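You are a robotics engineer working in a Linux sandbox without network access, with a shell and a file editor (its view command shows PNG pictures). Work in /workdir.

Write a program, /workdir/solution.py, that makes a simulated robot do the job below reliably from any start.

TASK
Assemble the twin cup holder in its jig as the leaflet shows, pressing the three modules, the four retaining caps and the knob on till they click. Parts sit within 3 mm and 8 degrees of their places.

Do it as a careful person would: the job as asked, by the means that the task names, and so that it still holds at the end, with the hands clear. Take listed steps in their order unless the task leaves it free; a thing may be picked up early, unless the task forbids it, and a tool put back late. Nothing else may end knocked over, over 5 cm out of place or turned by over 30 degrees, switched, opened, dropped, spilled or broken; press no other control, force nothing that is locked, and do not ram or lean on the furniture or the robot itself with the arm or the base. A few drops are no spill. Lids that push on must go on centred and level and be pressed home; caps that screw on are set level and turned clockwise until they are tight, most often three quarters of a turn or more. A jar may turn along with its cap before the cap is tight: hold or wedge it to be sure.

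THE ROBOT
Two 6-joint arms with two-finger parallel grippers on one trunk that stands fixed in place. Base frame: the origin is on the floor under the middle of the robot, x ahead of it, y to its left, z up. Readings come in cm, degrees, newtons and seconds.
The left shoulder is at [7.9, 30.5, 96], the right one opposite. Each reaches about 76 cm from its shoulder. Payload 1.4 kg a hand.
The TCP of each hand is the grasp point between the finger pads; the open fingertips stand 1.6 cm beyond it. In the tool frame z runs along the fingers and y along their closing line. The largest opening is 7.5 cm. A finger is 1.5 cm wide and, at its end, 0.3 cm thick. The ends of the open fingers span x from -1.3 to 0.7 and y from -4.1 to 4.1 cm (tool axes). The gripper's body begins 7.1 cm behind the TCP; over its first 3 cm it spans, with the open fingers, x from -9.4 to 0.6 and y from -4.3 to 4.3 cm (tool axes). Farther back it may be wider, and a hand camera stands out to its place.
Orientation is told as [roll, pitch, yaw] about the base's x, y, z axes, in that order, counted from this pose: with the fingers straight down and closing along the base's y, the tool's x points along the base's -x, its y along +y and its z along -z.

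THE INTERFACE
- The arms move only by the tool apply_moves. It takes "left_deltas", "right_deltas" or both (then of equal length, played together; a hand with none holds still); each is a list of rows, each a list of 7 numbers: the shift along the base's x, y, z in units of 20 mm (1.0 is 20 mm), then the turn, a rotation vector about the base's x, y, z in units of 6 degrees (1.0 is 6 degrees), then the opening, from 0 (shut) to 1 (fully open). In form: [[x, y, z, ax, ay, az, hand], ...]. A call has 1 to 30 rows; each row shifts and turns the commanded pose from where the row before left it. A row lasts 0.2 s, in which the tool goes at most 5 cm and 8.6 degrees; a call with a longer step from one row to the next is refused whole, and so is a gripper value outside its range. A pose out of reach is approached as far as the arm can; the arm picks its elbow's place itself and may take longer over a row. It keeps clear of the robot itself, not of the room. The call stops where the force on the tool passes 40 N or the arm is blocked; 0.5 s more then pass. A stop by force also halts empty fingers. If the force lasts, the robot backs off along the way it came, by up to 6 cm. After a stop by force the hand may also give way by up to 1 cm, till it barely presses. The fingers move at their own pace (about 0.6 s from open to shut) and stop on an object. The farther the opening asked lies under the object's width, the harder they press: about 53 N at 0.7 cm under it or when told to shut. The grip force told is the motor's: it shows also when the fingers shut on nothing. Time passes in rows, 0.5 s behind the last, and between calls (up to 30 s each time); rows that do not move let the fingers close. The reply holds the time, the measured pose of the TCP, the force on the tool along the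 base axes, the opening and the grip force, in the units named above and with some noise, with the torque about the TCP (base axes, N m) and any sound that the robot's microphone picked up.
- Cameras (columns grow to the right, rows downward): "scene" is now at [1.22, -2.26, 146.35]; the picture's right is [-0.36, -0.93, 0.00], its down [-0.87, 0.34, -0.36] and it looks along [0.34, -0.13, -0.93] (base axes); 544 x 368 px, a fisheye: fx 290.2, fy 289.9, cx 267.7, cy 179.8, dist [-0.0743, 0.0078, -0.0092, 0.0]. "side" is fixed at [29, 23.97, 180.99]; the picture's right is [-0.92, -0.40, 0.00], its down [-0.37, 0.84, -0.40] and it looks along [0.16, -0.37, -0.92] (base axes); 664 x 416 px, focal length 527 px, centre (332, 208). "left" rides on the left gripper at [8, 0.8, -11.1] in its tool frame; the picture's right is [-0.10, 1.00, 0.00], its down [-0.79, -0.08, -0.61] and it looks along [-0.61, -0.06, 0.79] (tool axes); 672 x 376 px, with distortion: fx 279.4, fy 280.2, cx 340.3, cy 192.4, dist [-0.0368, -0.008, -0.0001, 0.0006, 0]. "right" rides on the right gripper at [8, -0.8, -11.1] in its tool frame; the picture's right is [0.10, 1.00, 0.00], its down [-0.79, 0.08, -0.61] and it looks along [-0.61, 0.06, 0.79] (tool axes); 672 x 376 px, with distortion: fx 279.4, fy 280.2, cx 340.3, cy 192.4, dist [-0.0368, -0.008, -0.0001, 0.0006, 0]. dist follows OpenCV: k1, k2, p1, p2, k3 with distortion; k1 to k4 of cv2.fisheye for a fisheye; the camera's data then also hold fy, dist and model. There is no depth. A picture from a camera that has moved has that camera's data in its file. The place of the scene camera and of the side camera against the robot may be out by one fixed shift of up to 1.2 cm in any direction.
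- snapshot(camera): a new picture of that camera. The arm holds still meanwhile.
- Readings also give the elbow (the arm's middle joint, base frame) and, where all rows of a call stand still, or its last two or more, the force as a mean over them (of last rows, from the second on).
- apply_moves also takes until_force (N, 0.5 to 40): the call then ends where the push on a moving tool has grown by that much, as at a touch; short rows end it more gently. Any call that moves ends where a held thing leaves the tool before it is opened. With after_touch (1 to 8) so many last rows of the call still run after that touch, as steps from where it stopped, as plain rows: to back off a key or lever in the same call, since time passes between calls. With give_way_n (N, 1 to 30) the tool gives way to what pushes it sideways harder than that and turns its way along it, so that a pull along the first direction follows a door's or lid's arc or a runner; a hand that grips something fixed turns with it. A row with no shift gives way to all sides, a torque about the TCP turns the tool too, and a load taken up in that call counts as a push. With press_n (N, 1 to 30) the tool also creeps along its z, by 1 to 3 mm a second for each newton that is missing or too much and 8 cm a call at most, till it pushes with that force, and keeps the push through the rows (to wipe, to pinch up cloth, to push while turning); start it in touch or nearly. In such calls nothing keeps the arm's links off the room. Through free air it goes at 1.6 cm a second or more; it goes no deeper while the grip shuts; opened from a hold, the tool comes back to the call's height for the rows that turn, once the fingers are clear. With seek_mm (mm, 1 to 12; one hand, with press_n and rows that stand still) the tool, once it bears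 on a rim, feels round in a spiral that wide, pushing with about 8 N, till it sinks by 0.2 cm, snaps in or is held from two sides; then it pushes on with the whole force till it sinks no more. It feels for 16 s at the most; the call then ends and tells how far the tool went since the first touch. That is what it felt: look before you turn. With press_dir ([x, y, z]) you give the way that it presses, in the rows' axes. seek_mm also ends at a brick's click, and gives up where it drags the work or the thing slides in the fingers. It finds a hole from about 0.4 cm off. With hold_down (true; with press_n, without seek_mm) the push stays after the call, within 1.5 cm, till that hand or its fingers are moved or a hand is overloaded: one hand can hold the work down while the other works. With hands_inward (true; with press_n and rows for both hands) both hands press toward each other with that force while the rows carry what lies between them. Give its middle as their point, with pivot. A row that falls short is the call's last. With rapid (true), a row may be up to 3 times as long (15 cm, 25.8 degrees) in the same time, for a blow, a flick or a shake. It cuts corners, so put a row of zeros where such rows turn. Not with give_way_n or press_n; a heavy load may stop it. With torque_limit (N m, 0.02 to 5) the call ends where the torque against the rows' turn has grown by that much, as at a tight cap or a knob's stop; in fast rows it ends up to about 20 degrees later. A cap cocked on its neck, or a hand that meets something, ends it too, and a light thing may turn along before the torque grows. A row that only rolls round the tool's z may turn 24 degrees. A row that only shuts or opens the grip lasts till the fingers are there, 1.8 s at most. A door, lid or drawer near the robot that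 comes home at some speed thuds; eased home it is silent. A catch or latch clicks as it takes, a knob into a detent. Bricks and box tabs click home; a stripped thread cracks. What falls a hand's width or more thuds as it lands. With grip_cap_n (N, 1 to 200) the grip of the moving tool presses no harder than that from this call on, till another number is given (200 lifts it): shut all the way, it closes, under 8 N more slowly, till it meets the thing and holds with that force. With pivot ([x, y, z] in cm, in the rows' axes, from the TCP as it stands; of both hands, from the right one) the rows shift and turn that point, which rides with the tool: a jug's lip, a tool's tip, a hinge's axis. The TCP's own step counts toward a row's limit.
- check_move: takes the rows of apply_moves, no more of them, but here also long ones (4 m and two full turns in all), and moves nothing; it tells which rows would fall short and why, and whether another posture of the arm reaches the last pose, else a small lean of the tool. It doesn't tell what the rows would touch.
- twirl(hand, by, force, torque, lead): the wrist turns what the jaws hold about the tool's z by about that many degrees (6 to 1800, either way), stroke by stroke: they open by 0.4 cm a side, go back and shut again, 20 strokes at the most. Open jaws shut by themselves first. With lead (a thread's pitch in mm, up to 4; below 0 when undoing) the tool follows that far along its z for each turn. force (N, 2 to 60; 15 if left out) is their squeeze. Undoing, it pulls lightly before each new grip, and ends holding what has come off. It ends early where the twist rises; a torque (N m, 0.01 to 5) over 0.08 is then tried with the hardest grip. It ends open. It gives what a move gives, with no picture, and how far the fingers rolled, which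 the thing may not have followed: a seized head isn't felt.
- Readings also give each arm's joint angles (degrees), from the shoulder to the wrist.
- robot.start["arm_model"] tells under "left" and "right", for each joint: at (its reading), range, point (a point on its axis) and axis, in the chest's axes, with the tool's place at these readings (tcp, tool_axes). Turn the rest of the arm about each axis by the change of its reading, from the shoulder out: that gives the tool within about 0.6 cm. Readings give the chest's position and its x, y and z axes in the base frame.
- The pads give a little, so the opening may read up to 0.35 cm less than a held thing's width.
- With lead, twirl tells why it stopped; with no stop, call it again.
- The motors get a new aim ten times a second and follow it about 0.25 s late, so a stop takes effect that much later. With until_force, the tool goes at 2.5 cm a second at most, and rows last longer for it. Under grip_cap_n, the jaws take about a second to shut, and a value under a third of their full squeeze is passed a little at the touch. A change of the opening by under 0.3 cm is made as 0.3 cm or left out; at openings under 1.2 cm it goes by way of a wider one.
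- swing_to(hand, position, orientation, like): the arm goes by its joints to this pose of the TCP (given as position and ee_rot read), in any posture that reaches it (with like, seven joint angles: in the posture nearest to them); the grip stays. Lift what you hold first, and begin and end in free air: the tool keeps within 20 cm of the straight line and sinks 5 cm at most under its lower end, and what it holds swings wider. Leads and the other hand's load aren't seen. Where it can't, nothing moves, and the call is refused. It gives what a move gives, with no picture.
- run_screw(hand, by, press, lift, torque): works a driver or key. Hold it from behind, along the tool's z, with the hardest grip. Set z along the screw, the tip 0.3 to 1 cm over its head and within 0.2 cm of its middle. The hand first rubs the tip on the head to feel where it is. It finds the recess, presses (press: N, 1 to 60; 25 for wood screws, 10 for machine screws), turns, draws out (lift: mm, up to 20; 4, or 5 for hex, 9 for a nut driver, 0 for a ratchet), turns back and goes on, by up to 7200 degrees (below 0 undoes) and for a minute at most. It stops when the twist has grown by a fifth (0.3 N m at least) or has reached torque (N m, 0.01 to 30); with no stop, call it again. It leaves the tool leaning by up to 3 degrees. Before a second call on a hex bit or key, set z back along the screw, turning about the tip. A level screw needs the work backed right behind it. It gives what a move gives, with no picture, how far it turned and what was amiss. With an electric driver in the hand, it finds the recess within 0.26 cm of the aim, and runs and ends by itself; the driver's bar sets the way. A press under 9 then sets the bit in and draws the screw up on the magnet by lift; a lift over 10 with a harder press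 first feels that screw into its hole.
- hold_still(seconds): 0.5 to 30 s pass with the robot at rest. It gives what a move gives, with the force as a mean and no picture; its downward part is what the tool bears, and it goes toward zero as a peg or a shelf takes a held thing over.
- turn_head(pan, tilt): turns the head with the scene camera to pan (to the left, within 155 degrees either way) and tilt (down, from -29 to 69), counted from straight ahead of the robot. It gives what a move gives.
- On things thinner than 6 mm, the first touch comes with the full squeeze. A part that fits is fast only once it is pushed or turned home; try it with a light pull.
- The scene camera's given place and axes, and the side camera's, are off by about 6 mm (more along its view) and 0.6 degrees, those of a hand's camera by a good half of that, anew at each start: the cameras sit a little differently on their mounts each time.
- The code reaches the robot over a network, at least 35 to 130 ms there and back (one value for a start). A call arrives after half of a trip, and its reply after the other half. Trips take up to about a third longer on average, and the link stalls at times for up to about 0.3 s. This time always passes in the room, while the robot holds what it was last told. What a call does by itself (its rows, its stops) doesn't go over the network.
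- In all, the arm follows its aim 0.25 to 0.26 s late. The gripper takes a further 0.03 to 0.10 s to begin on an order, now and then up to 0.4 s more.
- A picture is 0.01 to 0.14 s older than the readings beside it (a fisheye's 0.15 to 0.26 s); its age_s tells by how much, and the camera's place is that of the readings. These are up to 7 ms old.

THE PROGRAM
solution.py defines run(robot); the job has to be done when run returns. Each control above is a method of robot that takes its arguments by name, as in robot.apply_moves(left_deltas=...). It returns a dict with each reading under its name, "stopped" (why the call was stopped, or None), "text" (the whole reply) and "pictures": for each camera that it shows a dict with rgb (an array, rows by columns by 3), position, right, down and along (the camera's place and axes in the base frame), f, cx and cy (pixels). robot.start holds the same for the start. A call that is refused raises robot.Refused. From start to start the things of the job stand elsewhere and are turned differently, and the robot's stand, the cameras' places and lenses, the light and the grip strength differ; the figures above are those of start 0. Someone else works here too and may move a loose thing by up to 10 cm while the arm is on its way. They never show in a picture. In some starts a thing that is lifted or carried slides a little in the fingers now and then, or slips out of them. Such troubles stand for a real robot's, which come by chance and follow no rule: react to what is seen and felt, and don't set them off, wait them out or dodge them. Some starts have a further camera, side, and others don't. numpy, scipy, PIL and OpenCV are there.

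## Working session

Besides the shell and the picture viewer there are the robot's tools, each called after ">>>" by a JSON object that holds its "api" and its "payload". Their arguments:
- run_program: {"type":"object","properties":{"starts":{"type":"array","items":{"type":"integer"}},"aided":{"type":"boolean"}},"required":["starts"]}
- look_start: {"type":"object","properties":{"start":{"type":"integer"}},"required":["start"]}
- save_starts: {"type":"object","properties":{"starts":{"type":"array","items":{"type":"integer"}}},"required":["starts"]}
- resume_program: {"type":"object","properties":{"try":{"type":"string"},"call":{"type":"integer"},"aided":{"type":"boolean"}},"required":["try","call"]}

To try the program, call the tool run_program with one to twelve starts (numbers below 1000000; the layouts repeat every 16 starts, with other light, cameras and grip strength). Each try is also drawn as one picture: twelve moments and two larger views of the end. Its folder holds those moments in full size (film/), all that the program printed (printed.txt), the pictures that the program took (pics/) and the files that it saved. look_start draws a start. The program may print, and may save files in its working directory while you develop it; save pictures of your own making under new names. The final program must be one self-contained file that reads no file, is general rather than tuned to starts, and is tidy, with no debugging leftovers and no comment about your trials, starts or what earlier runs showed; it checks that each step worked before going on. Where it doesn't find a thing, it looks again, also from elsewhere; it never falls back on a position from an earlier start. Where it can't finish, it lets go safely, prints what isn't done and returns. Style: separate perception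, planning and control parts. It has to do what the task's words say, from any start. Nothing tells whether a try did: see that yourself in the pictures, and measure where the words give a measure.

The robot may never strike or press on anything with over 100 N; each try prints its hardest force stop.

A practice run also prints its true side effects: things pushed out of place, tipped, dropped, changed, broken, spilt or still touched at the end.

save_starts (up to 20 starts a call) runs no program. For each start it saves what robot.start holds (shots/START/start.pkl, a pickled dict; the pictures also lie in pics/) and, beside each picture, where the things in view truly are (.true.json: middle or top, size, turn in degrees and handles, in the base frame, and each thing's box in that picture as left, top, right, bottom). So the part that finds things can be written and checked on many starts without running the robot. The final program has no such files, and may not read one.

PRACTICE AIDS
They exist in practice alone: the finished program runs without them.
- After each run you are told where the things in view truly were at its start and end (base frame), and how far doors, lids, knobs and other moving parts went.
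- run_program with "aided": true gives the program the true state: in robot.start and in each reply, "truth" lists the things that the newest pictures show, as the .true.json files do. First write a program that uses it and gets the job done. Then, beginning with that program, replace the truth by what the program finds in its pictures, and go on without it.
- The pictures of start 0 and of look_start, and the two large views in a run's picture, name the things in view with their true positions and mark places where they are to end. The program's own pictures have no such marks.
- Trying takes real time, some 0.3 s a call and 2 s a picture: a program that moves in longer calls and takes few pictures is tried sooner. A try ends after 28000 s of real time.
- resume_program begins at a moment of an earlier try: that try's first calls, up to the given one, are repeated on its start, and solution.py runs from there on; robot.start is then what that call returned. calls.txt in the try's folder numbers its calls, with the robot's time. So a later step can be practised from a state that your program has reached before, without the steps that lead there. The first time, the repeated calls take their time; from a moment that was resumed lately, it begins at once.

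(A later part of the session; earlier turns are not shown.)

```bash
cd /workdir/dev; sed -n 225,312p src/47_finding.py; cat src/58_survey.py src/72_hands.py
```

```text
        shape, centre, poses = kind.shape, pixels.mean(0), []
        main = shape.colours == kind.colour
        for rest in rests:
            height = carry(kind.rests[rest], shape.centre)[2]
            place = self.picture.at_height(centre, height)
            stack = kind.lying(rest, kind.yaws(rest, 15.0), place)
            shown, area, _ = self._skin_in_view(shape, stack)
            middles = (shown * (area * main)[..., None]).sum(1) / ((area * main).sum(1, keepdims=True) + 1e-6)
            stack[:, :3, 3] += place - self.picture.at_height(middles, height)
            poses.append(stack)
        poses = np.concatenate(poses)
        _, area, seen = self._skin_in_view(shape, poses)
        share, bonus = self._agreement(shape, area, seen)
        size = (area * main).sum(1)
        scores = share * size / np.maximum(size + len(pixels) - share * size, size) + 0.5 * bonus
        ranked = poses[np.argsort(-scores)[:(scores > 0.35).sum()]]
        if kind.colour == "dark":       # its shadow is a part of the blob
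            ranked = [where for _, where in sorted((self.aligned(kind, p, 1.2) for p in ranked), key=lambda o: -o[0])]
        chosen = []
        for where in ranked:
            if len(chosen) < most and all(turn_between(kind, where, other) > 25 for other in chosen):
                chosen.append(where)
        return chosen

    def _by_colour(self, kind, low, high, rests):
        mask = self.colours == COLOURS.index(kind.colour)
        if kind.colour == "dark":
            mask = (self.brightness < 0.38) | (self.colours == COLOURS.index("blue"))
            mask &= ~self.picture.shadow_of(self.hiders)
        mask &= self.picture.covered == 0
        _, labels, stats, centres = cv2.connectedComponentsWithStats(
            cv2.morphologyEx(mask.astype(np.uint8), cv2.MORPH_OPEN, np.ones((2, 2), np.uint8), anchor=(0, 0)))
        places = self.picture.at_height(centres, TABLE_Z + 1.2)
        depth = (places - self.eye) @ self.picture.pose[:3, 2]
        usual = len(kind.shape.skin) / 4 * (kind.shape.prisms[0].spacing * self.picture.focal[0]) ** 2
        sizes = stats[:, cv2.CC_STAT_AREA] / (usual * norm(places - self.eye, axis=1) / depth ** 3)
        for k in np.flatnonzero((places[:, :2] > low).all(1) & (places[:, :2] < high).all(1)
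                                & (sizes > 0.25) & (sizes < 3.5)):
            pixels = np.argwhere(labels == k)[:, ::-1].astype(float)
            pieces = [pixels]
            if sizes[k] > 1.2 and len(kind.places) > 1:
                along = (pixels - pixels.mean(0)) @ np.linalg.svd(pixels - pixels.mean(0), False)[2][0]
                pieces += [pixels[along < 0], pixels[along >= 0]]
            yield from filter(None, (self._poses_for_blob(kind, piece, rests) for piece in pieces))

    def _by_outline(self, kind, low, high, rests):
        shape = kind.shape
        top = shape.prisms[0].high
        rim = np.abs(shape.points[:, 2] - top) < 1e-3
        margin = shape.radius + 0.5
        cell = shape.radius ** 0.45 * np.clip(norm(np.r_[(low + high) / 2, TABLE_Z] - self.eye) / 300, 0.06, 0.12)
        faint = {"full": 0.006, "sharp": True} if kind.colour == "plain" else {}
        view = PlanView(self.picture, low - margin, high + margin, TABLE_Z + top, cell, **faint)
        yaws = np.arange(0, 180, 15 if shape.radius < 6 else 5) if kind.folds else [0]
        scores = np.array([view.match(shape.points[rim] @ rot(2, yaw).T, shape.tangents[rim] @ rot(2, yaw).T)
                           for yaw in yaws])
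        inside = ((view.points[..., :2] > low) & (view.points[..., :2] < high)).all(-1)
        floor, apart = (0.3, 0.6) if shape.radius < 2 else (0.2, 3)
        for cell in view.peaks(scores.max(0) * inside, floor, apart, 2 * len(kind.places) + 3):
            # The rim that matched may be the upper or the lower one.
            yaw, level = yaws[scores[:, cell[0], cell[1]].argmax()], TABLE_Z + shape.prisms[0].bevel
            places = [view.points[cell], self.picture.at_height(view.pixels[cell], level)]
            yield [kind.lying(0, yaw, place) for place in places] + [
                kind.lying(rest, turned, np.mean(places, 0)) for rest in rests[1:] for turned in kind.yaws(rest, 30)]

    def shows(self, kind, place, reach):
        """Whether the picture shows a place on the table, with enough of the kind's colour within reach of it."""
        pixels = self.picture.project(np.c_[np.vstack([circle(r, place[:2], 10) for r in np.arange(0.3, reach, 0.4)]),
                                            np.full(36 * len(np.arange(0.3, reach, 0.4)), TABLE_Z + 0.8)])
        columns, rows = pixels[self.picture.shows(pixels)].astype(int).T
        return (self.colours[rows, columns] == COLOURS.index(kind.colour)).sum() > kind.shape.radius ** 2

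    def find(self, kind, place, reach, tumbled=False):
        """Sightings of a kind on the table, within reach of a place; tumbled ones may lie any way."""
        low, high = place[:2] - reach, place[:2] + reach
        rests = range(len(kind.rests) if tumbled else 1 + kind.module)
        if kind.colour == "plain" or kind.flat:
            candidates = self._by_outline(kind, low, high, rests) if self.shows(kind, place, 1.2 * reach + 2) else []
        else:
            candidates = self._by_colour(kind, low, high, rests)
        found = []
        for sighting in sorted((self.on_table(kind, starts) for starts in candidates), key=lambda s: -s.score):
            if sighting.score > 0.3 and all(norm(sighting.middle - s.middle) > 1.3 for s in found):
                found.append(sighting)
        return found

    def find_aloft(self, kind, places, shelves):
        """Sightings of a kind about some places, or on level shelves, each given by its middle and its reach."""
# ======================================================================================
# Perception: the survey of the bench
# ======================================================================================

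def overlap(kind, where, part):
    """Whether a part of that kind, at that pose, would lie within a known part or be that part itself."""
    if kind is part.kind and norm(carry(where, kind.shape.centre) - part.middle) < 2.0:
        return True
    points = carry(inverse(part.pose) @ where, kind.shape.skin - 0.1 * kind.shape.skin_normals)
    return (part.kind.shape.distance(points) < 0.15).mean() > 0.2


class Survey:
    """Finds loose parts on the table in several pictures, each taken of one spot of the bench."""

    REACH = 11.5

    def __init__(self, world):
        self.world, self.views = world, []

    def add(self, picture, spot):
        self.views.append((Finder(picture, self.world.fixed()), spot))

    def _sightings(self, kind, tumbled):
        return [s for finder, spot in self.views for s in finder.find(kind, spot, self.REACH, tumbled)
                if self.world.room(s.middle) > -0.3]

    @staticmethod
    def _at_rest(sighting):
        return settled(sighting.kind, sighting.fit.pose)

    def _merit(self, sighting):
        """How well the best placed pictures bear out a sighting."""
        kind, scores = sighting.kind, [sighting.score]
        near = sorted((finder for finder, _ in self.views), key=lambda finder: norm(finder.eye - sighting.middle))
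        for finder in near:
            if len(scores) < 4 and finder.sees(kind, sighting.fit.pose):
                scores.append(finder.judge(kind, sighting.fit.pose, spread((1, 1, 0.2), (0.5, 0.5, 5)), 0.8).score)
        return np.mean(sorted(scores)[-3:]) * (0.85 + 0.05 * min(len(scores), 3))

    def candidates(self, kind, tumbled=False):
        """The separate sightings of a kind that other pictures bear out, the best first."""
        sightings = sorted(self._sightings(kind, tumbled),
                           key=lambda s: s.distance / 150 - s.score - 0.2 * min(s.margin, 0.3))
        separate = []
        for sighting in sightings:
            if all(norm(sighting.middle - s.middle) > 1.0 + 0.5 * kind.shape.radius for s in separate):
                separate.append(sighting)
        for sighting in separate:
            sighting.score = self._merit(sighting)
        return sorted(separate, key=lambda s: -s.score)

    def complete(self, kind, tumbled=False, floor=0.4):
        """Adds the missing parts of a kind to the world, as far as the pictures show them."""
        world = self.world
        if world.missing(kind):
            for sighting in self.candidates(kind, tumbled):
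                log('  cand', kind.name, sighting.score, sighting.margin, carry(inverse(world.housing), sighting.middle), any(overlap(kind, sighting.fit.pose, part) for part in world.parts))  #dbg
                if world.missing(kind) and sighting.score > floor and not any(
                        overlap(kind, sighting.fit.pose, part) for part in world.parts):
                    world.parts.append(Part(kind, self._at_rest(sighting), min(sighting.margin, 0.3)))
        return not world.missing(kind)


class HousingSurvey(Survey):
    """Finds loose parts that have come to lie on or in the housing."""

    def _sightings(self, kind, tumbled):
        world = self.world
        places = [world.housing @ kind.places[place] for place in world.free_places(kind)]
        return [s for finder, _ in self.views for s in finder.find_aloft(kind, places, world.shelves())]

    @staticmethod
    def _at_rest(sighting):
        return sighting.fit.pose


# ======================================================================================
# Control: both arms, and looking about
# ======================================================================================

class Hands:
    """Moves the two arms over the bench, one at a time."""

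    def __init__(self, arms, world):
        self.arms, self.world = arms, world

    @property
    def clicks(self):
        return sum(arm.clicks for arm in self.arms.values())

    def space(self, without=None):
        return Space(self.world, {hand: arm.calibration for hand, arm in self.arms.items()}, without)

    def _go(self, arm, tool, hold=None):
        load = carry(hold.pose, hold.part.kind.shape.skin[::5]) if hold else np.zeros((0, 3))
        arm.calibration.local = np.eye(4)
        arm.glide(transit(self.space(hold and hold.part), arm.hand, arm.tool, tool, max(arm.width, arm.grip), load),
                  free=True)

    def park(self, but=None):
        for arm in self.arms.values():
            if arm is not but and norm(arm.tool[:3, 3] - PARK[arm.hand][:3, 3]) > 5:
                self._go(arm, PARK[arm.hand])

    def travel(self, arm, tool, hold=None, opening=None):
        """Brings one hand to a pose, with the other out of its way."""
        self.park(but=arm)
        arm.grip = arm.grip if opening is None else opening
        self._go(arm, tool, hold)

    def face(self, point, distance, bearing=0.0, lean=0.0, hands=HANDS):
        """Brings a hand's camera to look at a point; gives that arm, or None if none can."""
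        space, options = self.space(), []
        for hand in hands:
            cost, tool = viewpoint(space, hand, point, distance, bearing, lean)
            options.append((cost + norm(self.arms[hand].tool[:3, 3] - point) / 15, hand, tool))
        cost, hand, tool = min(options, key=lambda option: option[0])
        if cost >= NEVER:
            return None
        try:
            self.travel(self.arms[hand], tool, opening=MAX_OPENING)
        except Halted:
            self.world.failures.append((hand, tool))
            return None
        return self.arms[hand]


def find_housing(robot, arms):
    """The housing's pose. Each arm whose camera shows it gets its first calibration from that."""
    pictures = {camera: Picture(data) for camera, data in robot.start["pictures"].items()}
    for hand, arm in arms.items():
        arm.place(pictures[hand])
        pictures[hand].cover_hand(arm.tool, arm.width)
    for pan in (0, -30, 30, -15, None):
        fits = {camera: fit for camera, picture in pictures.items() if (fit := discover_housing(picture))}
        if fits:
            break
        if pan is None:
            raise Impasse("the housing is nowhere to be seen")
        robot.turn_head(pan=pan, tilt=60)
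        for arm in arms.values():
            arm.glide([arm.calibration.readings(pose(attitude(pan - 20 * SIDE[arm.hand], 20), PARK[arm.hand][:3, 3]))])
        pictures = {hand: arm.look() for hand, arm in arms.items()}
        pictures["scene"] = Picture(robot.snapshot(camera="scene")["pictures"]["scene"])
    housing = agreed_housing(fits)
    for hand, arm in arms.items():
        if hand in fits and norm(fits[hand].pose[:3, 3] - housing[:3, 3]) < 8:
            arm.calibration.learn(arm.q, arm.trend, pictures[hand], fits[hand], housing)
    return housing


class Scout:
    """Looks about with the hands' cameras, to calibrate the arms and to find the parts."""

    HOUSING_VIEWS = ((30, 0, 10), (22, 60, 5), (22, 0, 35), (22, -60, 5), (26, 30, 20), (26, -30, 20), (34, 0, 25))
    SPOTS = [(x, y) for k, y in enumerate((-10, 6, 21)) for x in (-36, -21, -6, 9, 24)[::(-1) ** k]]

    def __init__(self, hands, watcher):
        self.hands, self.watcher, self.world = hands, watcher, hands.world

    def calibrate(self, hand):
        good = 0
        for view in self.HOUSING_VIEWS:
            arm = self.hands.face(self.world.housing[:3, 3], *view, hands=[hand])
            good += bool(arm) and self.watcher.anchor(arm, arm.look(), doubt=1.0 if arm.calibration.views else 2.5)
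            if good == 4:
                return
        if good < 2:
            raise Impasse(f"the {hand} hand's camera can't make out the housing")

    def _photograph(self, survey, spot, distance, bearing=0.0, lean=0.0, hands=HANDS):
        arm = self.hands.face(spot, distance, bearing, lean, hands)
        if arm:
            picture = arm.look()
            self.watcher.anchor(arm, picture)
            survey.add(picture, spot)

    def sweep(self, offset=(0, 0), bearing=0.0, first=False):
        """Pictures of the whole bench, each spot taken by the nearer hand."""
        survey = Survey(self.world)
        spots = [carry(self.world.housing, (x + offset[0], y + offset[1], TABLE_Z - HOUSING_TOP)) for x, y in self.SPOTS]
        for hand in HANDS:
            if first:
                self.calibrate(hand)
            for spot in spots:
                if hand == min(HANDS, key=lambda h: norm(spot - BASE[h])):
                    self._photograph(survey, spot, 33, bearing, hands=[hand])
        return survey

    def take_stock(self):
        """Calibrates the arms and finds the parts."""
        survey = self.sweep(first=True)
        if not all([survey.complete(kind) for kind in LARGEST_FIRST]):
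            survey.views += self.sweep((5, -4), 30).views
            for kind in LARGEST_FIRST:
                survey.complete(kind)

    def _search_housing(self, kind, place):
        """Looks for a missing part on and in the housing, above all near a place."""
        survey, middle = HousingSurvey(self.world), self.world.housing[:3, 3]
        spot = middle + np.clip((place - middle) * (1, 1, 0), -5, 5)
        for bearing, lean in ((0, 0), (60, -10), (-60, -10)):
            self._photograph(survey, spot, 24, bearing, lean)
        return survey.complete(kind, True, 0.5)

    def search(self, kind, place=None):
        """Looks for a missing part: about the place where it was last, on the housing, then over the whole bench."""
        survey, middle = Survey(self.world), self.world.housing[:3, 3]
        over = place is not None and (np.abs(carry(inverse(self.world.housing), place)[:2]) < (13, 7)).all()
        if over and self._search_housing(kind, place):
            return
        for bearing in () if place is None else (0, 60, -60):
            self._photograph(survey, np.r_[place[:2], TABLE_Z], 30, bearing)
            for other in LARGEST_FIRST:
                survey.complete(other, True, 0.6)
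            if not self.world.missing(kind):
                return
        for offset, bearing, floor in (((0, 0), -30, 0.55), ((5, -4), 30, 0.4)):
            survey.views += self.sweep(offset, bearing).views
            if survey.complete(kind, True, floor) or self._search_housing(kind, middle):
                return

    def inspect(self, part):
        """Looks at a two-faced part from several sides, till it is clear which way round it lies."""
        for bearing in (0, 70, -70):
            if part.certainty < 0.2 and (arm := self.hands.face(part.middle, 20, bearing, 20)):
                self.watcher.locate(arm, part)
```

```bash
cd /workdir/dev; cat src/70_arm.py src/80_fit.py
```

```text
# ======================================================================================
# Control: one arm
# ======================================================================================

class Setback(Exception):
    """A step did not work out as planned."""


class Halted(Setback):
    """A move was stopped before its end."""


class Impasse(Exception):
    """The job can't be carried on."""


class Arm:
    """Moves one arm by its joints, aiming past each target by what the joint's friction holds back."""

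    def __init__(self, robot, hand):
        self.robot, self.hand = robot, hand
        self.grip, self.trend = MAX_OPENING, np.zeros(6)
        self.friction = np.array([0.37, 1.6, 1.0, 0.85, 0.7, 0.75])
        self.droop, self.lessons = np.array([0.0, -0.3, 0.0, -0.12, 0.0, 0.05]), np.zeros(6)
        self.reply = self.q = self.width = self.aim = None
        self.clicks, self.random = 0, np.random.default_rng(0)
        self._read(robot.start)
        mount = fit_camera_mount(Picture(robot.start["pictures"][hand]), camera_mount(hand), self.width)
        self.calibration = Calibration(hand, mount)

    @property
    def tool(self):
        return self.calibration.tool(self.q, self.trend)

    def _read(self, reply):
        """Takes the joint angles from a reply, refined by the finer figures of the tool's pose."""
        side, angles = SIDE[self.hand], reply[self.hand + "_joint angles"]
        q = np.array([-side * angles[0], angles[1], angles[3], angles[4], side * (angles[5] - 90), side * angles[6]])
        rotation = Rotation.from_euler("xyz", reply[self.hand + "_ee_rot"], degrees=True).as_matrix() @ FINGERS_DOWN
        points, axes, _, tool = joint_axes(self.hand, q)
        scale = np.repeat([3.0, 1.0], 3)
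        slopes = np.c_[np.cross(axes, tool[:3, 3] - points) * DEG, axes] * scale
        error = gap(pose(rotation, reply[self.hand + "_position"]), tool) * scale
        q = q + np.linalg.solve(slopes @ slopes.T + np.eye(6), slopes @ error)
        if self.q is not None:
            self.trend = np.clip(self.trend + np.where(np.abs(q - self.q) > 0.1, (q - self.q) / 0.2, 0), -1, 1)
        self.reply, self.q, self.width = reply, q, reply[self.hand + "_width"]
        self._listen(reply)

    def _listen(self, reply):
        self.clicks += any(sound in str(reply.get("heard", "")) for sound in ("snap", "click"))

    def take_over(self):
        """Sets the robot's commanded pose to where the arm is, so that it is known from here on."""
        self.aim = within_limits(self.q + self.droop, 2)
        tool = forward(self.hand, self.aim)
        angles = Rotation.from_matrix(tool[:3, :3] @ FINGERS_DOWN).as_euler("xyz", degrees=True)
        try:
            self._read(self.robot.swing_to(hand=self.hand, position=tool[:3, 3].tolist(), orientation=angles.tolist(),
                                           like=list(self.reply[self.hand + "_joint angles"])))
        except self.robot.Refused as refusal:
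            log('  REFUSED', refusal)  #dbg
            self.aim = self.q

    def send(self, aims):
        """Commands the joint aims, one a row."""
        rows = []
        for aim in within_limits(aims, 2):
            step = gap(forward(self.hand, aim), forward(self.hand, self.aim))
            count = int(max(norm(step[:3]) / 4.9, norm(step[3:]) / 8.5)) + 1
            rows += [[*(step / count / np.repeat([2, 6], 3)).tolist(), self.grip / MAX_OPENING]] * count
            self.aim = aim
        for first in range(0, len(rows), 30):
            try:
                self._read(self.robot.apply_moves(**{self.hand + "_deltas": rows[first:first + 30]}))
                reason = self.reply["stopped"] or "out of reach" * ("out of reach" in self.reply["text"])
            except self.robot.Refused as refusal:
                reason = str(refusal)
            for key in self.reply: (key in ('stopped', 'text', 't', 'truth', 'pictures') or key.startswith(('left_', 'right_', 'chest', 'head ', 'hardest', 'stops so', 'left joints', 'right joints', 'stopped'))) or log('  TEXT', key, self.reply[key])  #dbg
            if reason:
                log('  HALT', reason, self.aim - self.q)  #dbg
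                self.take_over()
                raise Halted(reason)

    def aims_for(self, targets):
        """The aims that draw the joints through the targets; a joint at rest is left in balance."""
        here, aims = self.q, []
        drag = np.zeros(6)
        for target in targets:
            moving = np.abs(target - here) > 0.02
            drag = np.where(moving, np.sign(target - here), drag)
            here = np.where(moving, target, here)
            aims.append(here + self.droop + drag * self.friction)
        return aims

    def follow(self, targets, rest=1, free=False):
        """Runs through the joint targets, one a row, and rests for some rows. In free air it learns the friction."""
        start, aims = self.q, self.aims_for(targets)
        self.send(aims + aims[-1:] * rest)
        if free and rest:
            lead = self.aim - targets[-1] - self.droop
            path = np.array([start, *targets])
            run = np.sign(lead) * (targets[-1] - path)
            clear = (run.max(0) > 1.0) & (run.min(0) > -0.02) & (np.abs(lead) > 0.1)
            rate = clear * np.maximum(1 / (4 + self.lessons), 0.06)
            short = np.clip(targets[-1] - self.q, -0.6, 0.6)
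            self.friction, self.droop = self.friction + rate * short * np.sign(lead), self.droop + rate * short
            self.lessons += clear

    def glide(self, waypoints, rest=1, pace=1.0, free=False):
        """Moves smoothly through the joint waypoints."""
        path = np.array([self.q, *within_limits(waypoints)])
        tools = forward(self.hand, path)
        steps = gap(tools[1:], tools[:-1])
        rows = np.max([norm(steps[:, :3], axis=1) / 4, norm(steps[:, 3:], axis=1) / 7,
                       np.abs(np.diff(path, axis=0)).max(1) / 7], axis=0) / pace
        marks = np.r_[0, np.cumsum(rows + 1e-6)]
        count = int(marks[-1] + min(2.0, 2 * marks[-1])) + 1
        speed = np.minimum(np.minimum(np.arange(1, count + 1), np.arange(count, 0, -1)), 3)
        places = np.cumsum(speed) / speed.sum() * marks[-1]
        self.follow(np.stack([np.interp(places, marks, joint) for joint in path.T], 1), rest, free)

    def readings_for(self, tools):
        """The joint readings along a way of tool poses, with the play that the way takes up."""
        rough = self.calibration.readings(tools, self.trend)
        trend = np.clip(self.trend + (rough - self.calibration.readings(self.tool, self.trend)) / 0.2, -1, 1)
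        return self.calibration.readings(tools, trend)

    def slide(self, tool, pace=0.3, free=False):
        """Moves the tool straight to a pose."""
        self.glide(self.readings_for(straight(self.tool, tool)), 1, pace, free)

    def rise(self, height):
        """Lifts the tool, and makes up for what the soft joints fall short of that."""
        goal = lifted(self.tool, height)
        self.slide(goal, 0.4)
        for _ in range(2):
            if goal[2, 3] - self.tool[2, 3] > 0.8:
                self.slide(lifted(goal, (goal[2, 3] - self.tool[2, 3]) / 2), 0.4)

    def wrist_step(self, point, offset, yaw=0.0):
        """The step of shoulder and wrist that shifts a point on the tool and turns it about the vertical."""
        points, axes, _, tool = joint_axes(self.hand, self.q + self.calibration.values[9:15])
        slopes = np.c_[np.cross(axes, carry(tool, point) - points) * DEG, axes[:, 2]]
        step = np.zeros(6)
        step[[1, 3, 4, 5]] = np.linalg.solve(slopes[[1, 3, 4, 5]].T, np.r_[offset, yaw])
        return step

    def trim(self, held, goal, tolerance=0.1, tries=8):
        """Brings a frame that rides on the tool to a pose, with the joints that move most finely."""
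        extra = np.zeros(6)
        for _ in range(tries):
            error = gap(goal, self.tool @ held)
            if norm(error[:3]) > 1.0 or norm(error[3:5]) > 1.8:
                self.slide(goal @ inverse(held), 0.15)
                continue
            if np.abs(error[:3] * (1, 1, 0.4)).max() < tolerance and abs(error[5]) < 0.7:
                return True
            step = self.wrist_step(held[:3, 3], error[:3], error[5])
            step *= np.abs(step) > np.array([0, 1.6, 0, 1.2, 1.6, 0]) * tolerance + (0, 0, 0, 0, 0, 0.4)
            start = self.q
            self.send([self.aims_for([start + step])[0] + extra * (extra * step > 0)] * 2)
            log('    trim', step[[1, 3, 4, 5]], self.q - start)  #dbg
            stuck = (step != 0) & (np.abs(self.q - start) < 0.05)
            extra = np.where(stuck, extra * (extra * step > 0) + 0.15 * np.sign(step), 0)
        return False

    def arc(self, tool, point, height):
        """The pose that a tool pose becomes when the shoulder alone raises a point on it by a height."""
        points, axes, _, _ = joint_axes(self.hand, self.calibration.readings(tool) + self.calibration.values[9:15])
        centre = points[1] + self.calibration.values[:3]
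        angle = height / np.cross(axes[1], carry(tool, point) - centre)[2] / DEG
        return shift(*centre) @ pose(turn(axes[1] * angle)) @ shift(*-centre) @ tool

    def lower(self, point, depth, force=0.0):
        """Lowers a point on the tool with the shoulder alone, while friction holds the other joints."""
        step = self.wrist_step(point, -depth * Z_AXIS) * np.eye(6)[1]
        shares = np.linspace(0, 1, int(abs(depth) / 0.3) + 3)[1:]
        self.push([self.q + step * share for share in shares], np.outer(shares ** 3, -force * Z_AXIS), point)

    def push(self, targets, forces, point, rest=1):
        """Runs through the joint targets while a point on the tool puts the forces (N) on what it touches."""
        aims = [aim + torques_for(self.hand, q, force, carry(forward(self.hand, q), point)) / STIFFNESS
                for aim, q, force in zip(self.aims_for(targets), targets, forces)]
        self.send(aims + aims[-1:] * rest)

    def stir(self, point, radius, force, yaw=0.0):
        """Rubs a point on the tool round in a widening circle with the wrist, while it presses down."""
        angles = np.arange(1, 17) * 45.0 + self.random.uniform(0, 360)
        sizes = np.interp(np.arange(16), (0, 10, 14, 15), (0.4, 1, 1, 0))
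        steps = [self.wrist_step(point, rot(2, angle) @ X_AXIS * radius * size, yaw * size * np.sin(0.6 * angle * DEG))
                 for angle, size in zip(angles, sizes)]
        targets = self.q + np.array(steps) * (0, 0, 0, 1, 1, 1) + np.outer(np.arange(1, 17), np.eye(6)[1]) * 0.025
        self.push(targets, [-force * Z_AXIS] * len(targets), point)

    def press(self, point, forces):
        """Presses down with a point on the tool, harder and harder, till something clicks; tells whether it did."""
        before, last = self.clicks, 3.0
        try:
            for force in forces:
                target = self.q + self.wrist_step(point, -0.1 * Z_AXIS) * np.eye(6)[1]
                self.push([target] * 3, np.outer(np.linspace(last, force, 4)[1:], -Z_AXIS), point)
                last = force
                log(' press', force, carry(self.tool, point)[2] - HOUSING_TOP + 0.022 * force, self.reply[self.hand + '_wrist_force'], self.clicks - before, self.aim - self.q)  #dbg
                if self.clicks > before:
                    break
            self.push([self.q] * 3, np.outer((0.6, 0.3, 0.0), -last * Z_AXIS), point, 0)
            self.relax()
        except Halted:
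            pass
        return self.clicks > before

        self.grip = float(np.clip(opening, 0, MAX_OPENING))
        self.send([self.aim])

    def relax(self):
        """Takes all push out of the arm, without moving it."""
        self.send([self.q + self.droop])

    def look(self):
        """A picture from the hand's camera, placed by the calibration."""
        reply = self.robot.snapshot(camera=self.hand)
        self._listen(reply)
        picture = Picture(reply["pictures"][self.hand])
        self.place(picture)
        picture.cover_hand(self.tool, self.width)
        return picture

    def place(self, picture):
        picture.pose = self.tool @ self.calibration.camera()


# ======================================================================================
# Control: fitting a held part
# ======================================================================================

DOWN = -Z_AXIS


class Fitter:
    """Brings a held part into its place. The arm is soft, so the housing's walls can guide the part."""

    INSET = 0.25
    # For parts that go in level: how well they are aimed, and how deep they are once they have found their way.
    LEVEL = {"mat": (0.15, 0.6), "ring": (0.08, 0.3), "bezel": (0.06, 0.5), "cap": (0.06, 0.3), "knob": (0.06, 0.3),
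             "dimmer": (0.06, 0.35), "lamp": (0.06, 0.35), "charger": (0.06, 0.35)}
    # The attempts in which a part goes in corner first.
    TILTED = {"grip finger": range(6), "ring": (0, 1, 3, 4), "dimmer": (2, 5), "lamp": (2, 5), "charger": (2, 5)}

    def __init__(self, hold, move, hands, watcher):
        self.hold, self.arm, self.kind = hold, hold.arm, hold.part.kind
        self.hands, self.watcher, self.space = hands, watcher, hands.space(hold.part)
        self.goal, self.release = move.goal, move.release
        self.mouth = lifted(self.goal, self.kind.entry)

    def offset(self, point=(0, 0, 0)):
        """Where a point of the part is, in the part's axes, from where it is as the part enters."""
        return carry(inverse(self.mouth) @ self.hold.now, point) - point

    def above(self, more=0.0):
        """The tool's pose with the part clear over its place."""
        return lifted(self.mouth, 0.9 + more) @ inverse(self.hold.pose)

    def _close_in(self):
        """Comes down from well above the place, once the housing and the part have shown together."""
        for aside, more in ((0, 3), (0, 6), (6, 4), (-6, 4)):
            stand = shift(*aside * self.watcher.world.housing[:3, 1]) @ self.above(more)
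            if self.space.cost(self.arm.hand, stand[None], lift=0.0)[0] >= NEVER:
                continue
            self.hands.travel(self.arm, stand, self.hold)
            anchored, held = self.watcher.over_housing(self.hold, 1.5, 0.8)
            if self.kind.flat and not held:
                raise Setback(f"a {self.kind.name} does not sit in the fingers as it should")
            if anchored:
                self.arm.slide(self.above(2.0 * bool(aside)))
                return
        raise Setback("the housing can't be made out")

    def _hover(self, landing, point, height, tolerance):
        """Brings the part to where the shoulder alone will lower it to a pose."""
        held = self.hold.pose @ shift(*point)
        start = self.arm.arc(landing @ inverse(self.hold.pose), held[:3, 3], height) @ held
        return self.arm.trim(held, start, tolerance)

    def _touch(self, point, depth, force=1.0):
        """Lowers the part till a point of it is so deep, or till it rests on something."""
        on_tool = carry(self.hold.pose, point)
        self.arm.lower(on_tool, self.offset(point)[2] + depth, force)
        if self.offset(point)[2] > 0.05 - depth / 2:
            self.arm.lower(on_tool, self.offset(point)[2] + depth, force + 1.2)

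    def _sink(self, force):
        """Pushes the part straight down to where it is let go."""
        arm, now = self.arm, self.hold.now
        end = lifted(self.goal, self.release - 0.1)
        tools = straight(now, end, 0.45) @ inverse(self.hold.pose)
        arm.push(arm.readings_for(tools), [force * DOWN] * len(tools), self.hold.pose[:3, 3])

    def _sound(self):
        """Rests the part on the housing beside its place: one camera alone can't tell how far away it is."""
        level, point = self.watcher.world.top_level(), self.hold.pose[:3, 3]
        spot = plan_sounding(self.space, self.hold, self.goal, level)
        if spot is not None:
            high = self.above()[2, 3]
            self.arm.slide(lifted(spot, self.mouth[2, 3] + 0.9 - level) @ inverse(self.hold.pose), 0.15)
            self._hover(spot, np.zeros(3), 0.8, 0.2)
            self.arm.lower(point, self.hold.now[2, 3] - level + 0.2, 2.0)
            self.watcher.resting(self.hold, level)
            self.arm.slide(lifted(self.arm.tool, high - self.arm.tool[2, 3]), 0.2)
            self.arm.slide(self.above(), 0.15)

    def _corners(self):
        """The corners that may go first, those best that the arm reaches with ease, by the fingers and in view."""
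        def drawback(signs):
            tool = self.mouth @ self.kind.tilted(signs) @ inverse(self.hold.pose)
            favoured = tool[:3, 0] @ self.mouth[:3, :2] + carry(inverse(self.hold.pose), PAD)[:2] * self.kind.flat
            return self.space.posture_cost(self.arm.hand, tool)[0] - favoured @ signs
        ranked = sorted(self.kind.corners, key=drawback)
        return [np.array(signs) for signs in ranked[:2] if drawback(signs) < drawback(ranked[0]) + 8]

    def _corner_first(self, signs):
        """Dips one corner of the tilted part into the pocket, slides it against the walls and rights it."""
        arm, way, corner = self.arm, np.r_[signs, 0.0], self.kind.corner(signs)
        dip, weight = (0.4, 0.3) if self.kind.flat else (0.15, 1.0)

        def at(height, share, inset=0.0):
            return self.mouth @ shift(*(height * Z_AXIS - inset * way)) @ self.kind.tilted(signs, share)

        self._hover(at(0.05 - dip, 1, self.INSET), corner, 0.4 + dip, 0.12)
        log(' hover', signs, self.offset(corner) * (*signs, 1))  #dbg
        self._touch(corner, dip)
        inside = -self.offset(corner)[:2] * signs
        log(' touch', self.offset(corner) * (*signs, 1))  #dbg
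        if inside.min() < 0.03 or inside.max() > 0.55:
            return
        point, push = carry(self.hold.pose, corner), self.mouth[:3, :3] @ unit(way)
        for force in (2.3, 3.3, 4.3):
            step = arm.wrist_step(point, self.mouth[:3, :2] @ (signs * (inside + 0.03)) + 0.1 * weight * DOWN)
            step[[1, 5]] = max(step[1], 0.05), 0
            forces = np.outer((1.5, 1.5, 2, 2.5), weight * DOWN) + np.outer((0.5, 0.9, 1, 1), force * push)
            arm.push([arm.q + step] * 4, forces, point, 0)
            inside = -self.offset(corner)[:2] * signs
            log(' bias', force, self.offset(corner) * (*signs, 1))  #dbg
            if inside.max() < 0:
                break
        if inside.min() < -0.7:
            return
        heights = self.offset(corner)[2] - weight * np.array([0.03, 0.08, 0.15, 0.25, 0.4])
        poses = np.array([at(height, share) for height, share in zip(heights, (0.8, 0.6, 0.4, 0.2, 0))])
        arm.push(arm.readings_for(poses @ inverse(self.hold.pose)),
                 3 * weight * DOWN + np.outer((1, 1, 0.9, 0.6, 0.2), min(force, 3) * push), point, 0)
        log(' right', self.offset())  #dbg
        self._sink(1 + 2 * weight)
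        log(' sunk', self.offset())  #dbg

    def _level(self, aside):
        """Lowers the level part, aimed so far aside, and stirs it if it comes to rest too high."""
        origin, (tolerance, deep) = np.zeros(3), self.LEVEL[self.kind.name]
        self._hover(self.mouth @ shift(*aside), origin, 0.35, tolerance)
        log(' hover', self.offset())  #dbg
        self._touch(origin, deep + 0.1)
        log(' touch', self.offset())  #dbg
        for radius in (0.15, 0.25):
            if self.offset()[2] > -deep:
                self.arm.stir(self.hold.pose[:3, 3], radius, 1.5, 0.5 * (self.kind.shape.radius > 6))
                log(' stir', self.offset())  #dbg
        if 0.2 + self.release - self.kind.entry < self.offset()[2] < -deep:
            self._sink(2.0)
            log(' sunk', self.offset())  #dbg

    def _seen_inside(self):
        """Whether the picture shows the part within its place."""
        self.arm.relax()
        self.watcher.over_housing(self.hold)
        offset = self.offset()
        log(' seen', offset)  #dbg
        return norm(offset[:2]) < (0.7 if offset[2] < -1.2 else 0.35) and offset[2] < -min(0.3, 0.5 * self.kind.entry)

    def insert(self):
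        """Tries till the part has gone in, and brings it down to where it may be let go."""
        self._close_in()
        aside = np.zeros(2)
        for attempt in range(6):
            self.watcher.over_housing(self.hold)
            if not self.kind.flat and attempt % 3 == 0:
                self._sound()
                self.watcher.over_housing(self.hold)
            if attempt in self.TILTED.get(self.kind.name, ()):
                corners = self._corners()
                self._corner_first(corners[attempt % len(corners)])
            else:
                self._level(aside)
            seen = self._seen_inside()
            log('ATTEMPT', self.kind.name, attempt, 'tilt' if attempt in self.TILTED.get(self.kind.name, ()) else 'level', seen)  #dbg
            if seen:
                if self.offset()[2] > 0.7 + self.release - self.kind.entry:
                    self._sink(2.0)
                    log(' resunk', self.offset())  #dbg
                return
            aside = -0.1 * unit(self.offset()[:2])
            self.arm.slide(self.above(), 0.2)
        raise Setback(f"a {self.kind.name} won't go into its place")
```

```bash
cd /workdir/dev; sed -n 308,330p src/47_finding.py; cat src/30_parts.py; cat exp_debug.py
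```

```text
                found.append(sighting)
        return found

    def find_aloft(self, kind, places, shelves):
        """Sightings of a kind about some places, or on level shelves, each given by its middle and its reach."""
        starts = [lifted(place, height) for place in places for height in np.linspace(0, kind.entry, 3)]
        for middle, reach in shelves:
            height, lowered = middle[2] - TABLE_Z, copy(self)
            lowered.picture, lowered.hiders = copy(self.picture), [(s, lifted(w, -height)) for s, w in self.hiders]
            lowered.picture.pose = lifted(self.picture.pose, -height)
            starts += [lifted(s.fit.pose, height) for s in lowered.find(kind, middle, reach, tumbled=True)]
        return [s for s in (self.nearby(kind, start) for start in starts) if s.score > 0.3]


def segment_gap(point, start, end):
    along = np.clip((point - start) @ (end - start) / ((end - start) @ (end - start)), 0, 1)
    return norm(start + along * (end - start) - point)


def settled(kind, where, level=TABLE_Z):
    """The pose in which a part that nearly rests on a level surface truly does."""
    if kind.folds or abs(where[2, 2]) > 0.7:
        down = where[:3, np.abs(where[2, :3]).argmax()]
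# ======================================================================================
# Models: the cup holder
# ======================================================================================
# The housing's frame lies in the middle of its top face: x to the right, y to the back, z up.
# A part's frame lies in the middle of its underside, as it stands when fitted.

HOUSING_TOP = TABLE_Z + 6.0
WELL_X, WELL_RADIUS, WELL_DEPTH, POCKET_DEPTH = 5.7, 3.7, 5.0, 2.05
POSTS = [(x, y) for y in (4.4, -4.4) for x in (-10.0, 10.0)]
POCKET_ANGLES = {-1: (90, 180, 270), 1: (0, 90, 270)}
# The jig is fixed to the bench. Boxes (x from, x to, y from, y to, height) stand for what else is there:
# the things of the next station, the leaflet on its stand, and the wall.
FURNITURE = [(-90, -36.8, 15, 70, 2), (-90, -42, 8.8, 70, 2), (-90, -42, 18, 70, 8), (-90, -55, -20, 70, 10),
             (-23.5, 24, 28.5, 70, 2), (-23.5, 24, 29.2, 70, 40), (36.5, 90, -70, 70, 80)]
BENCH_FRONT, BENCH_BACK = -19.0, 34.0
CORNER_TILT = 7.0
UPRIGHT_PROFILE = pose(rot(0, 90))      # lets a prism's outline stand in the x-z plane


def well_outline(side):
    half = [(3.673, 0.447), (4.055, 0.447), (4.055, 0.933), (5.445, 0.933)]
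    pocket = np.array([(x, -y) for x, y in half] + half[::-1])
    pieces = []
    for angle in (0, 90, 180, 270):
        flat = rot(2, angle)[:2, :2]
        pieces.append(pocket @ flat.T if angle in POCKET_ANGLES[side] else flat[:, :1].T * WELL_RADIUS)
        pieces.append(arc(WELL_RADIUS, angle + 12, angle + 78))
    return np.vstack(pieces) + (side * WELL_X, 0)


def housing_shape():
    outline = rounded(11.6, 5.9, 1.2)
    holes = [well_outline(-1), well_outline(1), rectangle(-0.735, 0.735, -1.035, 1.035),
             rectangle(-0.93, 0.93, 3.07, 4.93), rectangle(-1.24, 1.24, -5.04, -2.96)]
    wells = [circle(WELL_RADIUS, (x, 0)) for x in (-WELL_X, WELL_X)]
    floor = TABLE_Z - HOUSING_TOP
    prisms = [Prism(outline, -POCKET_DEPTH, 0, "grey", holes, spacing=0.25),
              Prism(outline, -WELL_DEPTH, -POCKET_DEPTH, "grey", wells),
              Prism(outline, floor, -WELL_DEPTH, "grey"),
              Prism(rectangle(-12.55, 12.55, -6.85, 6.85), floor, floor + 0.3, "grey")]
    for place in POSTS:
        prisms += [Prism(circle(0.68, place), 0, 0.8, "grey"), Prism(circle(0.3, place), 0.8, 2.5, "grey")]
    for x, angle in itertools.product((-WELL_X, WELL_X), (45, 135, 225, 315)):
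        prisms.append(Prism(rectangle(4.42, 4.67, -0.35, 0.35), 0, 0.4, "grey", frame=pose(rot(2, angle), (x, 0, 0))))
    return Stencil(*prisms)


def mat_shape():
    half_moon = arc(2.46, -78, 78)
    return Shape(Prism(circle(3.55), 0, 0.9, "blue", [half_moon, -half_moon], bevel=0.2))


def finger_shape():
    body = [(-0.65, 0), (0.65, 0), (0.65, 2.05), (0.15, 2.05), (0.15, 2.86), (-0.65, 2.86)]
    return Shape(Prism(body, -0.9, 0.9, "orange", frame=UPRIGHT_PROFILE),
                 Prism(circle(0.92, (0.75, 1.03), 30), -0.39, 0.39, "dark", frame=UPRIGHT_PROFILE))


def dimmer_shape():
    return Shape(Prism(rectangle(-0.9, 0.9, -0.9, 0.9), 0, 2.86, "green", bevel=0.1),
                 Prism(circle(0.29), 2.86, 4.55, "plain"))


def lamp_shape():
    return Shape(Prism(rectangle(-0.7, 0.7, -1.0, 1.0), 0, 2.86, "yellow", bevel=0.1),
                 Prism(rectangle(-0.71, 0.71, -0.27, 0.27), 2.1, 2.58, "plain"))


def charger_shape():
    return Shape(Prism(rectangle(-1.2, 1.2, -1.0, 1.0), 0, 3.99, "dark", bevel=0.1),
                 Prism(rectangle(-1.16, 1.16, -0.96, 0.96), 3.95, 4.0, "blue", [rectangle(-0.95, 0.95, -0.75, 0.75)]))


def ring_shape():
    return Shape(Prism(circle(4.35), 0, 0.8, "plain", [circle(3.75)], bevel=0.1))


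def bezel_shape():
    holes = [circle(3.85, (x, 0)) for x in (-WELL_X, WELL_X)] + [circle(0.42, place) for place in POSTS]
    holes += [circle(0.5, (0, 4)), rectangle(-1.32, 1.32, -5.12, -2.88)]
    return Shape(Prism(rounded(11.6, 5.9, 1.2), 0, 0.8, "dark", holes, bevel=0.24, spacing=0.25))


def cap_shape():
    return Shape(Prism(circle(0.79), 0, 1.2, "plain", bevel=0.1, spacing=0.15))


def knob_shape():
    return Shape(Prism(circle(1.01), 0, 1.5, "plain", bevel=0.1, spacing=0.15))


@dataclass
class Grip:
    """A way to pinch a part: the closing direction, the width, the point between the pads, and its drawback.

    Flat parts are pinched as low as the table allows, whatever the height of that point.
    """
    axis: np.ndarray
    width: float
    point: tuple
    cost: float = 0.0


@dataclass(eq=False)
class Kind:
    """A kind of part: its shape, its places in the housing, how it can lie and where it can be gripped."""
    name: str
    shape: Shape
    places: list
    folds: int          # its symmetry about z; 0 if it is round
    downs: list         # the directions in its frame that point down when it lies stably, upright first
    grips: list
    entry: float        # how far above its place it first meets the housing
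    spare: float = 0.0  # how far above its place it may be let go
    clicks: bool = False
    corners: tuple = ()     # the corners (signs of x and y) that may go first into its pocket

    def __post_init__(self):
        self.colour, self.height = self.shape.prisms[0].colour, self.shape.vertices[:, 2].max()
        self.flat = self.height < 1
        self.module, self.stud = self.clicks and self.folds > 0, self.clicks and not self.folds
        self.two_faced = self.module or self.name == "bezel"     # it looks much the same the other way round
        self.symmetries = pose(rot(2, np.arange(0, 360, 360 / (self.folds or 24))))
        self.rests = []
        for down in self.downs:
            axis = np.cross(down, -Z_AXIS)
            lying = turn(90 * axis if axis.any() else 180 * X_AXIS * (down[2] > 0))
            middle = lying @ self.shape.centre
            self.rests.append(pose(lying, (-middle[0], -middle[1], TABLE_Z - (self.shape.vertices @ lying[2]).min())))

    def lying(self, rest, yaw, place):
        """Its pose on the table in one of its rests, with its middle over a place."""
        return pose(rot(2, yaw), (place[0], place[1], 0)) @ self.rests[rest]

    def _toward(self, signs):
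        return np.r_[signs, 0] / (1 if self.folds else np.sqrt(2))

    def corner(self, signs):
        """A lower corner of its body or, if it is round, the point of its lower rim that lies that way."""
        body = self.shape.prisms[0]
        return self._toward(signs) * (body.vertices().max(0) - body.bevel / 2)

    def tilted(self, signs, share=1.0):
        """The turn about a lower corner that leaves that corner lowest, in its own frame."""
        corner, swing = self.corner(signs), np.cross(Z_AXIS, self._toward(signs)) * CORNER_TILT
        return shift(*corner) @ pose(turn(swing * share)) @ shift(*-corner)

    def yaws(self, rest, step):
        """The unlike turns that it can have in one of its rests."""
        if not self.downs[rest][2]:
            return np.arange(0, 360, step)
        return np.arange(0, 360 / self.folds, step) if self.folds else np.zeros(1)


def kinds_of_parts():
    """The kinds of parts by name, in the order of the leaflet."""
    x, y, z = np.eye(3)
    corners = tuple(itertools.product((-1, 1), repeat=2))
    pockets = [pose(rot(2, angle), (side * WELL_X, 0, -POCKET_DEPTH)) @ pose(rot(2, 180), (4.75, 0, 0))
               for side, angles in POCKET_ANGLES.items() for angle in angles]

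    def rim(angles, radius, width, cost, centre=(0, 0, 0)):
        return [Grip(rot(2, angle) @ x, width, rot(2, angle) @ x * radius + centre, cost) for angle in angles]

    def askew(grip, angles):
        """The grip with its closing line tilted about x, which lets the hand lean across a web."""
        return [Grip(rot(0, angle) @ grip.axis, grip.width, grip.point, grip.cost + abs(angle) / 6) for angle in angles]

    def tall(axis, width, heights):
        return [Grip(axis, width, (0, 0, height), cost) for height, cost in zip(heights, (0.6, 0.3, 0, 0.3))]

    def ends(length, x=0.0, cost=1.0):
        return [Grip(z, length, (x, 0, length / 2), cost)]

    webs = [Grip(x, 3.74, (0, 0, 0))]
    for u in (-1, 1):
        webs.append(Grip(x, 2.07, (10.565 * u, 0, 0), 3.5))
        for v in (-1, 1):
            webs += askew(Grip(y, 2.15, (WELL_X * u, 4.865 * v, 0), 3.0), (0, -6 * v, -12 * v))

    kinds = [
        Kind("mat", mat_shape(), [shift(s * WELL_X, 0, -WELL_DEPTH) for s in (-1, 1)], 2, [-z],
             [Grip(x, 1.04, (0, 0, 0)), *rim((-50, -25, 0, 25, 50), 3.0, 1.1, 0.5)], WELL_DEPTH, 1.5),
        Kind("grip finger", finger_shape(), pockets, 1, [-z, -x, y, -y, z],
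             [Grip(y, 1.8, (-0.2, 0, 2.6), 0.6), Grip(y, 1.8, (-0.1, 0, 2.2), 0.2), Grip(y, 1.8, (0, 0, 1.75)),
              Grip(y, 1.8, (0, 0, 1.0), 0.3), Grip(x, 0.8, (-0.25, 0, 2.6), 0.8), Grip(x, 0.8, (-0.25, 0, 2.8), 1.3),
              *ends(2.86, -0.2)],
             POCKET_DEPTH, 1.0, False, corners[:2]),
        Kind("dimmer", dimmer_shape(), [shift(0, 4, -POCKET_DEPTH)], 4, [-z, x],
             tall(x, 1.8, (2.6, 2.25, 1.75, 0.9)) + ends(4.55, cost=6.0), POCKET_DEPTH, 1.0, True, corners),
        Kind("lamp", lamp_shape(), [shift(0, 0, -POCKET_DEPTH)], 2, [-z, x, y, z],
             tall(x, 1.4, (2.6, 2.25, 1.75, 0.9)) + tall(y, 2.0, (2.6, 2.25, 1.75, 0.9)) + ends(2.86),
             POCKET_DEPTH, 1.0, True, corners),
        Kind("charger", charger_shape(), [shift(0, -4, -POCKET_DEPTH)], 2, [-z, y, x, z],
             tall(x, 2.4, (3.5, 2.9, 2.0, 0.9)) + tall(y, 2.0, (3.5, 2.9, 2.0, 0.9)) + ends(4.0),
             POCKET_DEPTH, 1.0, True, corners),
        # The four tabs round a ring's place lie on the axes of its frame, like the walls of a pocket.
        Kind("ring", ring_shape(), [pose(rot(2, 45), (s * WELL_X, 0, 0)) for s in (-1, 1)], 0, [-z],
             rim([0], 4.05, 0.6, 0.0), 0.4, corners=corners),
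        Kind("bezel", bezel_shape(), [shift(z=0.8)], 1, [-z], webs, 1.7),
        Kind("cap", cap_shape(), [shift(*place, 1.6) for place in POSTS], 0, [-z, z, x],
             [Grip(x, 1.6, (0, 0, 0.75)), Grip(x, 1.6, (0, 0, 0.95), 0.5)], 0.9, 0.0, True),
        Kind("knob", knob_shape(), [shift(0, 4, 1.7)], 0, [-z, z, x],
             [Grip(x, 2.1, (0, 0, 0.85)), Grip(x, 2.1, (0, 0, 1.2), 0.5)], 0.8, 0.0, True)]
    return {kind.name: kind for kind in kinds}


HOUSING = housing_shape()
KINDS = kinds_of_parts()
LARGEST_FIRST = sorted(KINDS.values(), key=lambda kind: -kind.shape.radius)


# ---- development harness
import os,pickle,traceback,time,rec,json
START=int(os.getcwd().split('start')[-1].split('_')[0])
CFG=json.load(open('/workdir/dev/cfg.json'))
def save_state(job,robot):
    arms=job.hands.arms; keep={h:(a.robot,a.reply) for h,a in arms.items()}
    for a in arms.values(): a.robot=None; a.reply={k:v for k,v in a.reply.items() if k!='pictures'}
    S=dict(H=job.world.housing,parts=[(p.kind.name,p.pose,p.certainty,p.place) for p in job.world.parts],arms={h:({k:v for k,v in a.__dict__.items() if k!='calibration'},a.calibration.__dict__) for h,a in arms.items()})
    pickle.dump(S,open(f'state_{robot.n}.pkl','wb'))
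    for h,a in arms.items(): a.robot,a.reply=keep[h]
    log('STATE',robot.n,'cpu',time.process_time(),'MB',__import__('resource').getrusage(0).ru_maxrss//1024)
def load_state(robot,path):
    S=pickle.load(open(path,'rb')); job=Job.__new__(Job); arms={}
    for h,(d,c) in S['arms'].items():
        a=arms[h]=Arm.__new__(Arm); a.__dict__.update(d); a.robot=robot; a.calibration=Calibration.__new__(Calibration); a.calibration.__dict__.update(c)
    job.world=World(S['H']); job.world.parts=[Part(KINDS[n],w,c,p) for n,w,c,p in S['parts']]
    job.hands,job.watcher=Hands(arms,job.world),Watcher(job.world); job.scout=Scout(job.hands,job.watcher); job.handler=Handler(job.hands,job.watcher,job.scout)
    return job
INSERT=Fitter.insert; RNG=np.random.default_rng(START)
def dropping(self):
    Fitter.insert=INSERT; self._close_in()
    self.arm.slide(shift(*RNG.uniform(-2,2,2))@self.above(2.5))
    self.arm.set_grip(self.hold.width+1.5); self.arm.send([self.arm.aim]*3); self.arm.set_grip(0); log('DROPPED',self.kind.name)
    raise Halted('dropped')
def run(robot):
    robot=rec.Rec(robot); plan=CFG.get(str(START),CFG.get('all'))
    try:
        if CFG.get('resume'): robot.n=int(CFG['resume'].split('_')[-1][:-4]); job=load_state(robot,CFG['resume'])
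        else: job=Job(robot); robot.note('H',H=job.world.housing); job.scout.take_stock(); save_state(job,robot)
        log('STOCK',[(k.name,job.world.missing(k)) for k in KINDS.values() if job.world.missing(k)])
        for name in plan or [k.name for k in KINDS.values() for _ in job.world.free_places(k)]:
            if name=='far':
                far=lambda p:min(norm(p.middle[:2]-BASE[h][:2]) for h in HANDS)
                for n in range(3):
                    p=max(job.world.loose(),key=far); log('FAR',p.kind.name,far(p))
                    if far(p)<65: break
                    job.handler.advance(p)
                    if job.world.missing(p.kind): job.scout.search(p.kind,job.handler.lost_at)
            elif name.startswith('drop:'):
                Fitter.insert=dropping
                try: job.fit_one(KINDS[name[5:]]); log('DONE',name[5:])
                except Impasse as e: log('IMPASSE',e)
            else: job.fit_one(KINDS[name]); log('DONE',name)
            save_state(job,robot)
        job.hands.park(); log('END')
    except Exception:
        log('CRASH',traceback.format_exc()[-900:]); print(traceback.format_exc()[-200:])
```

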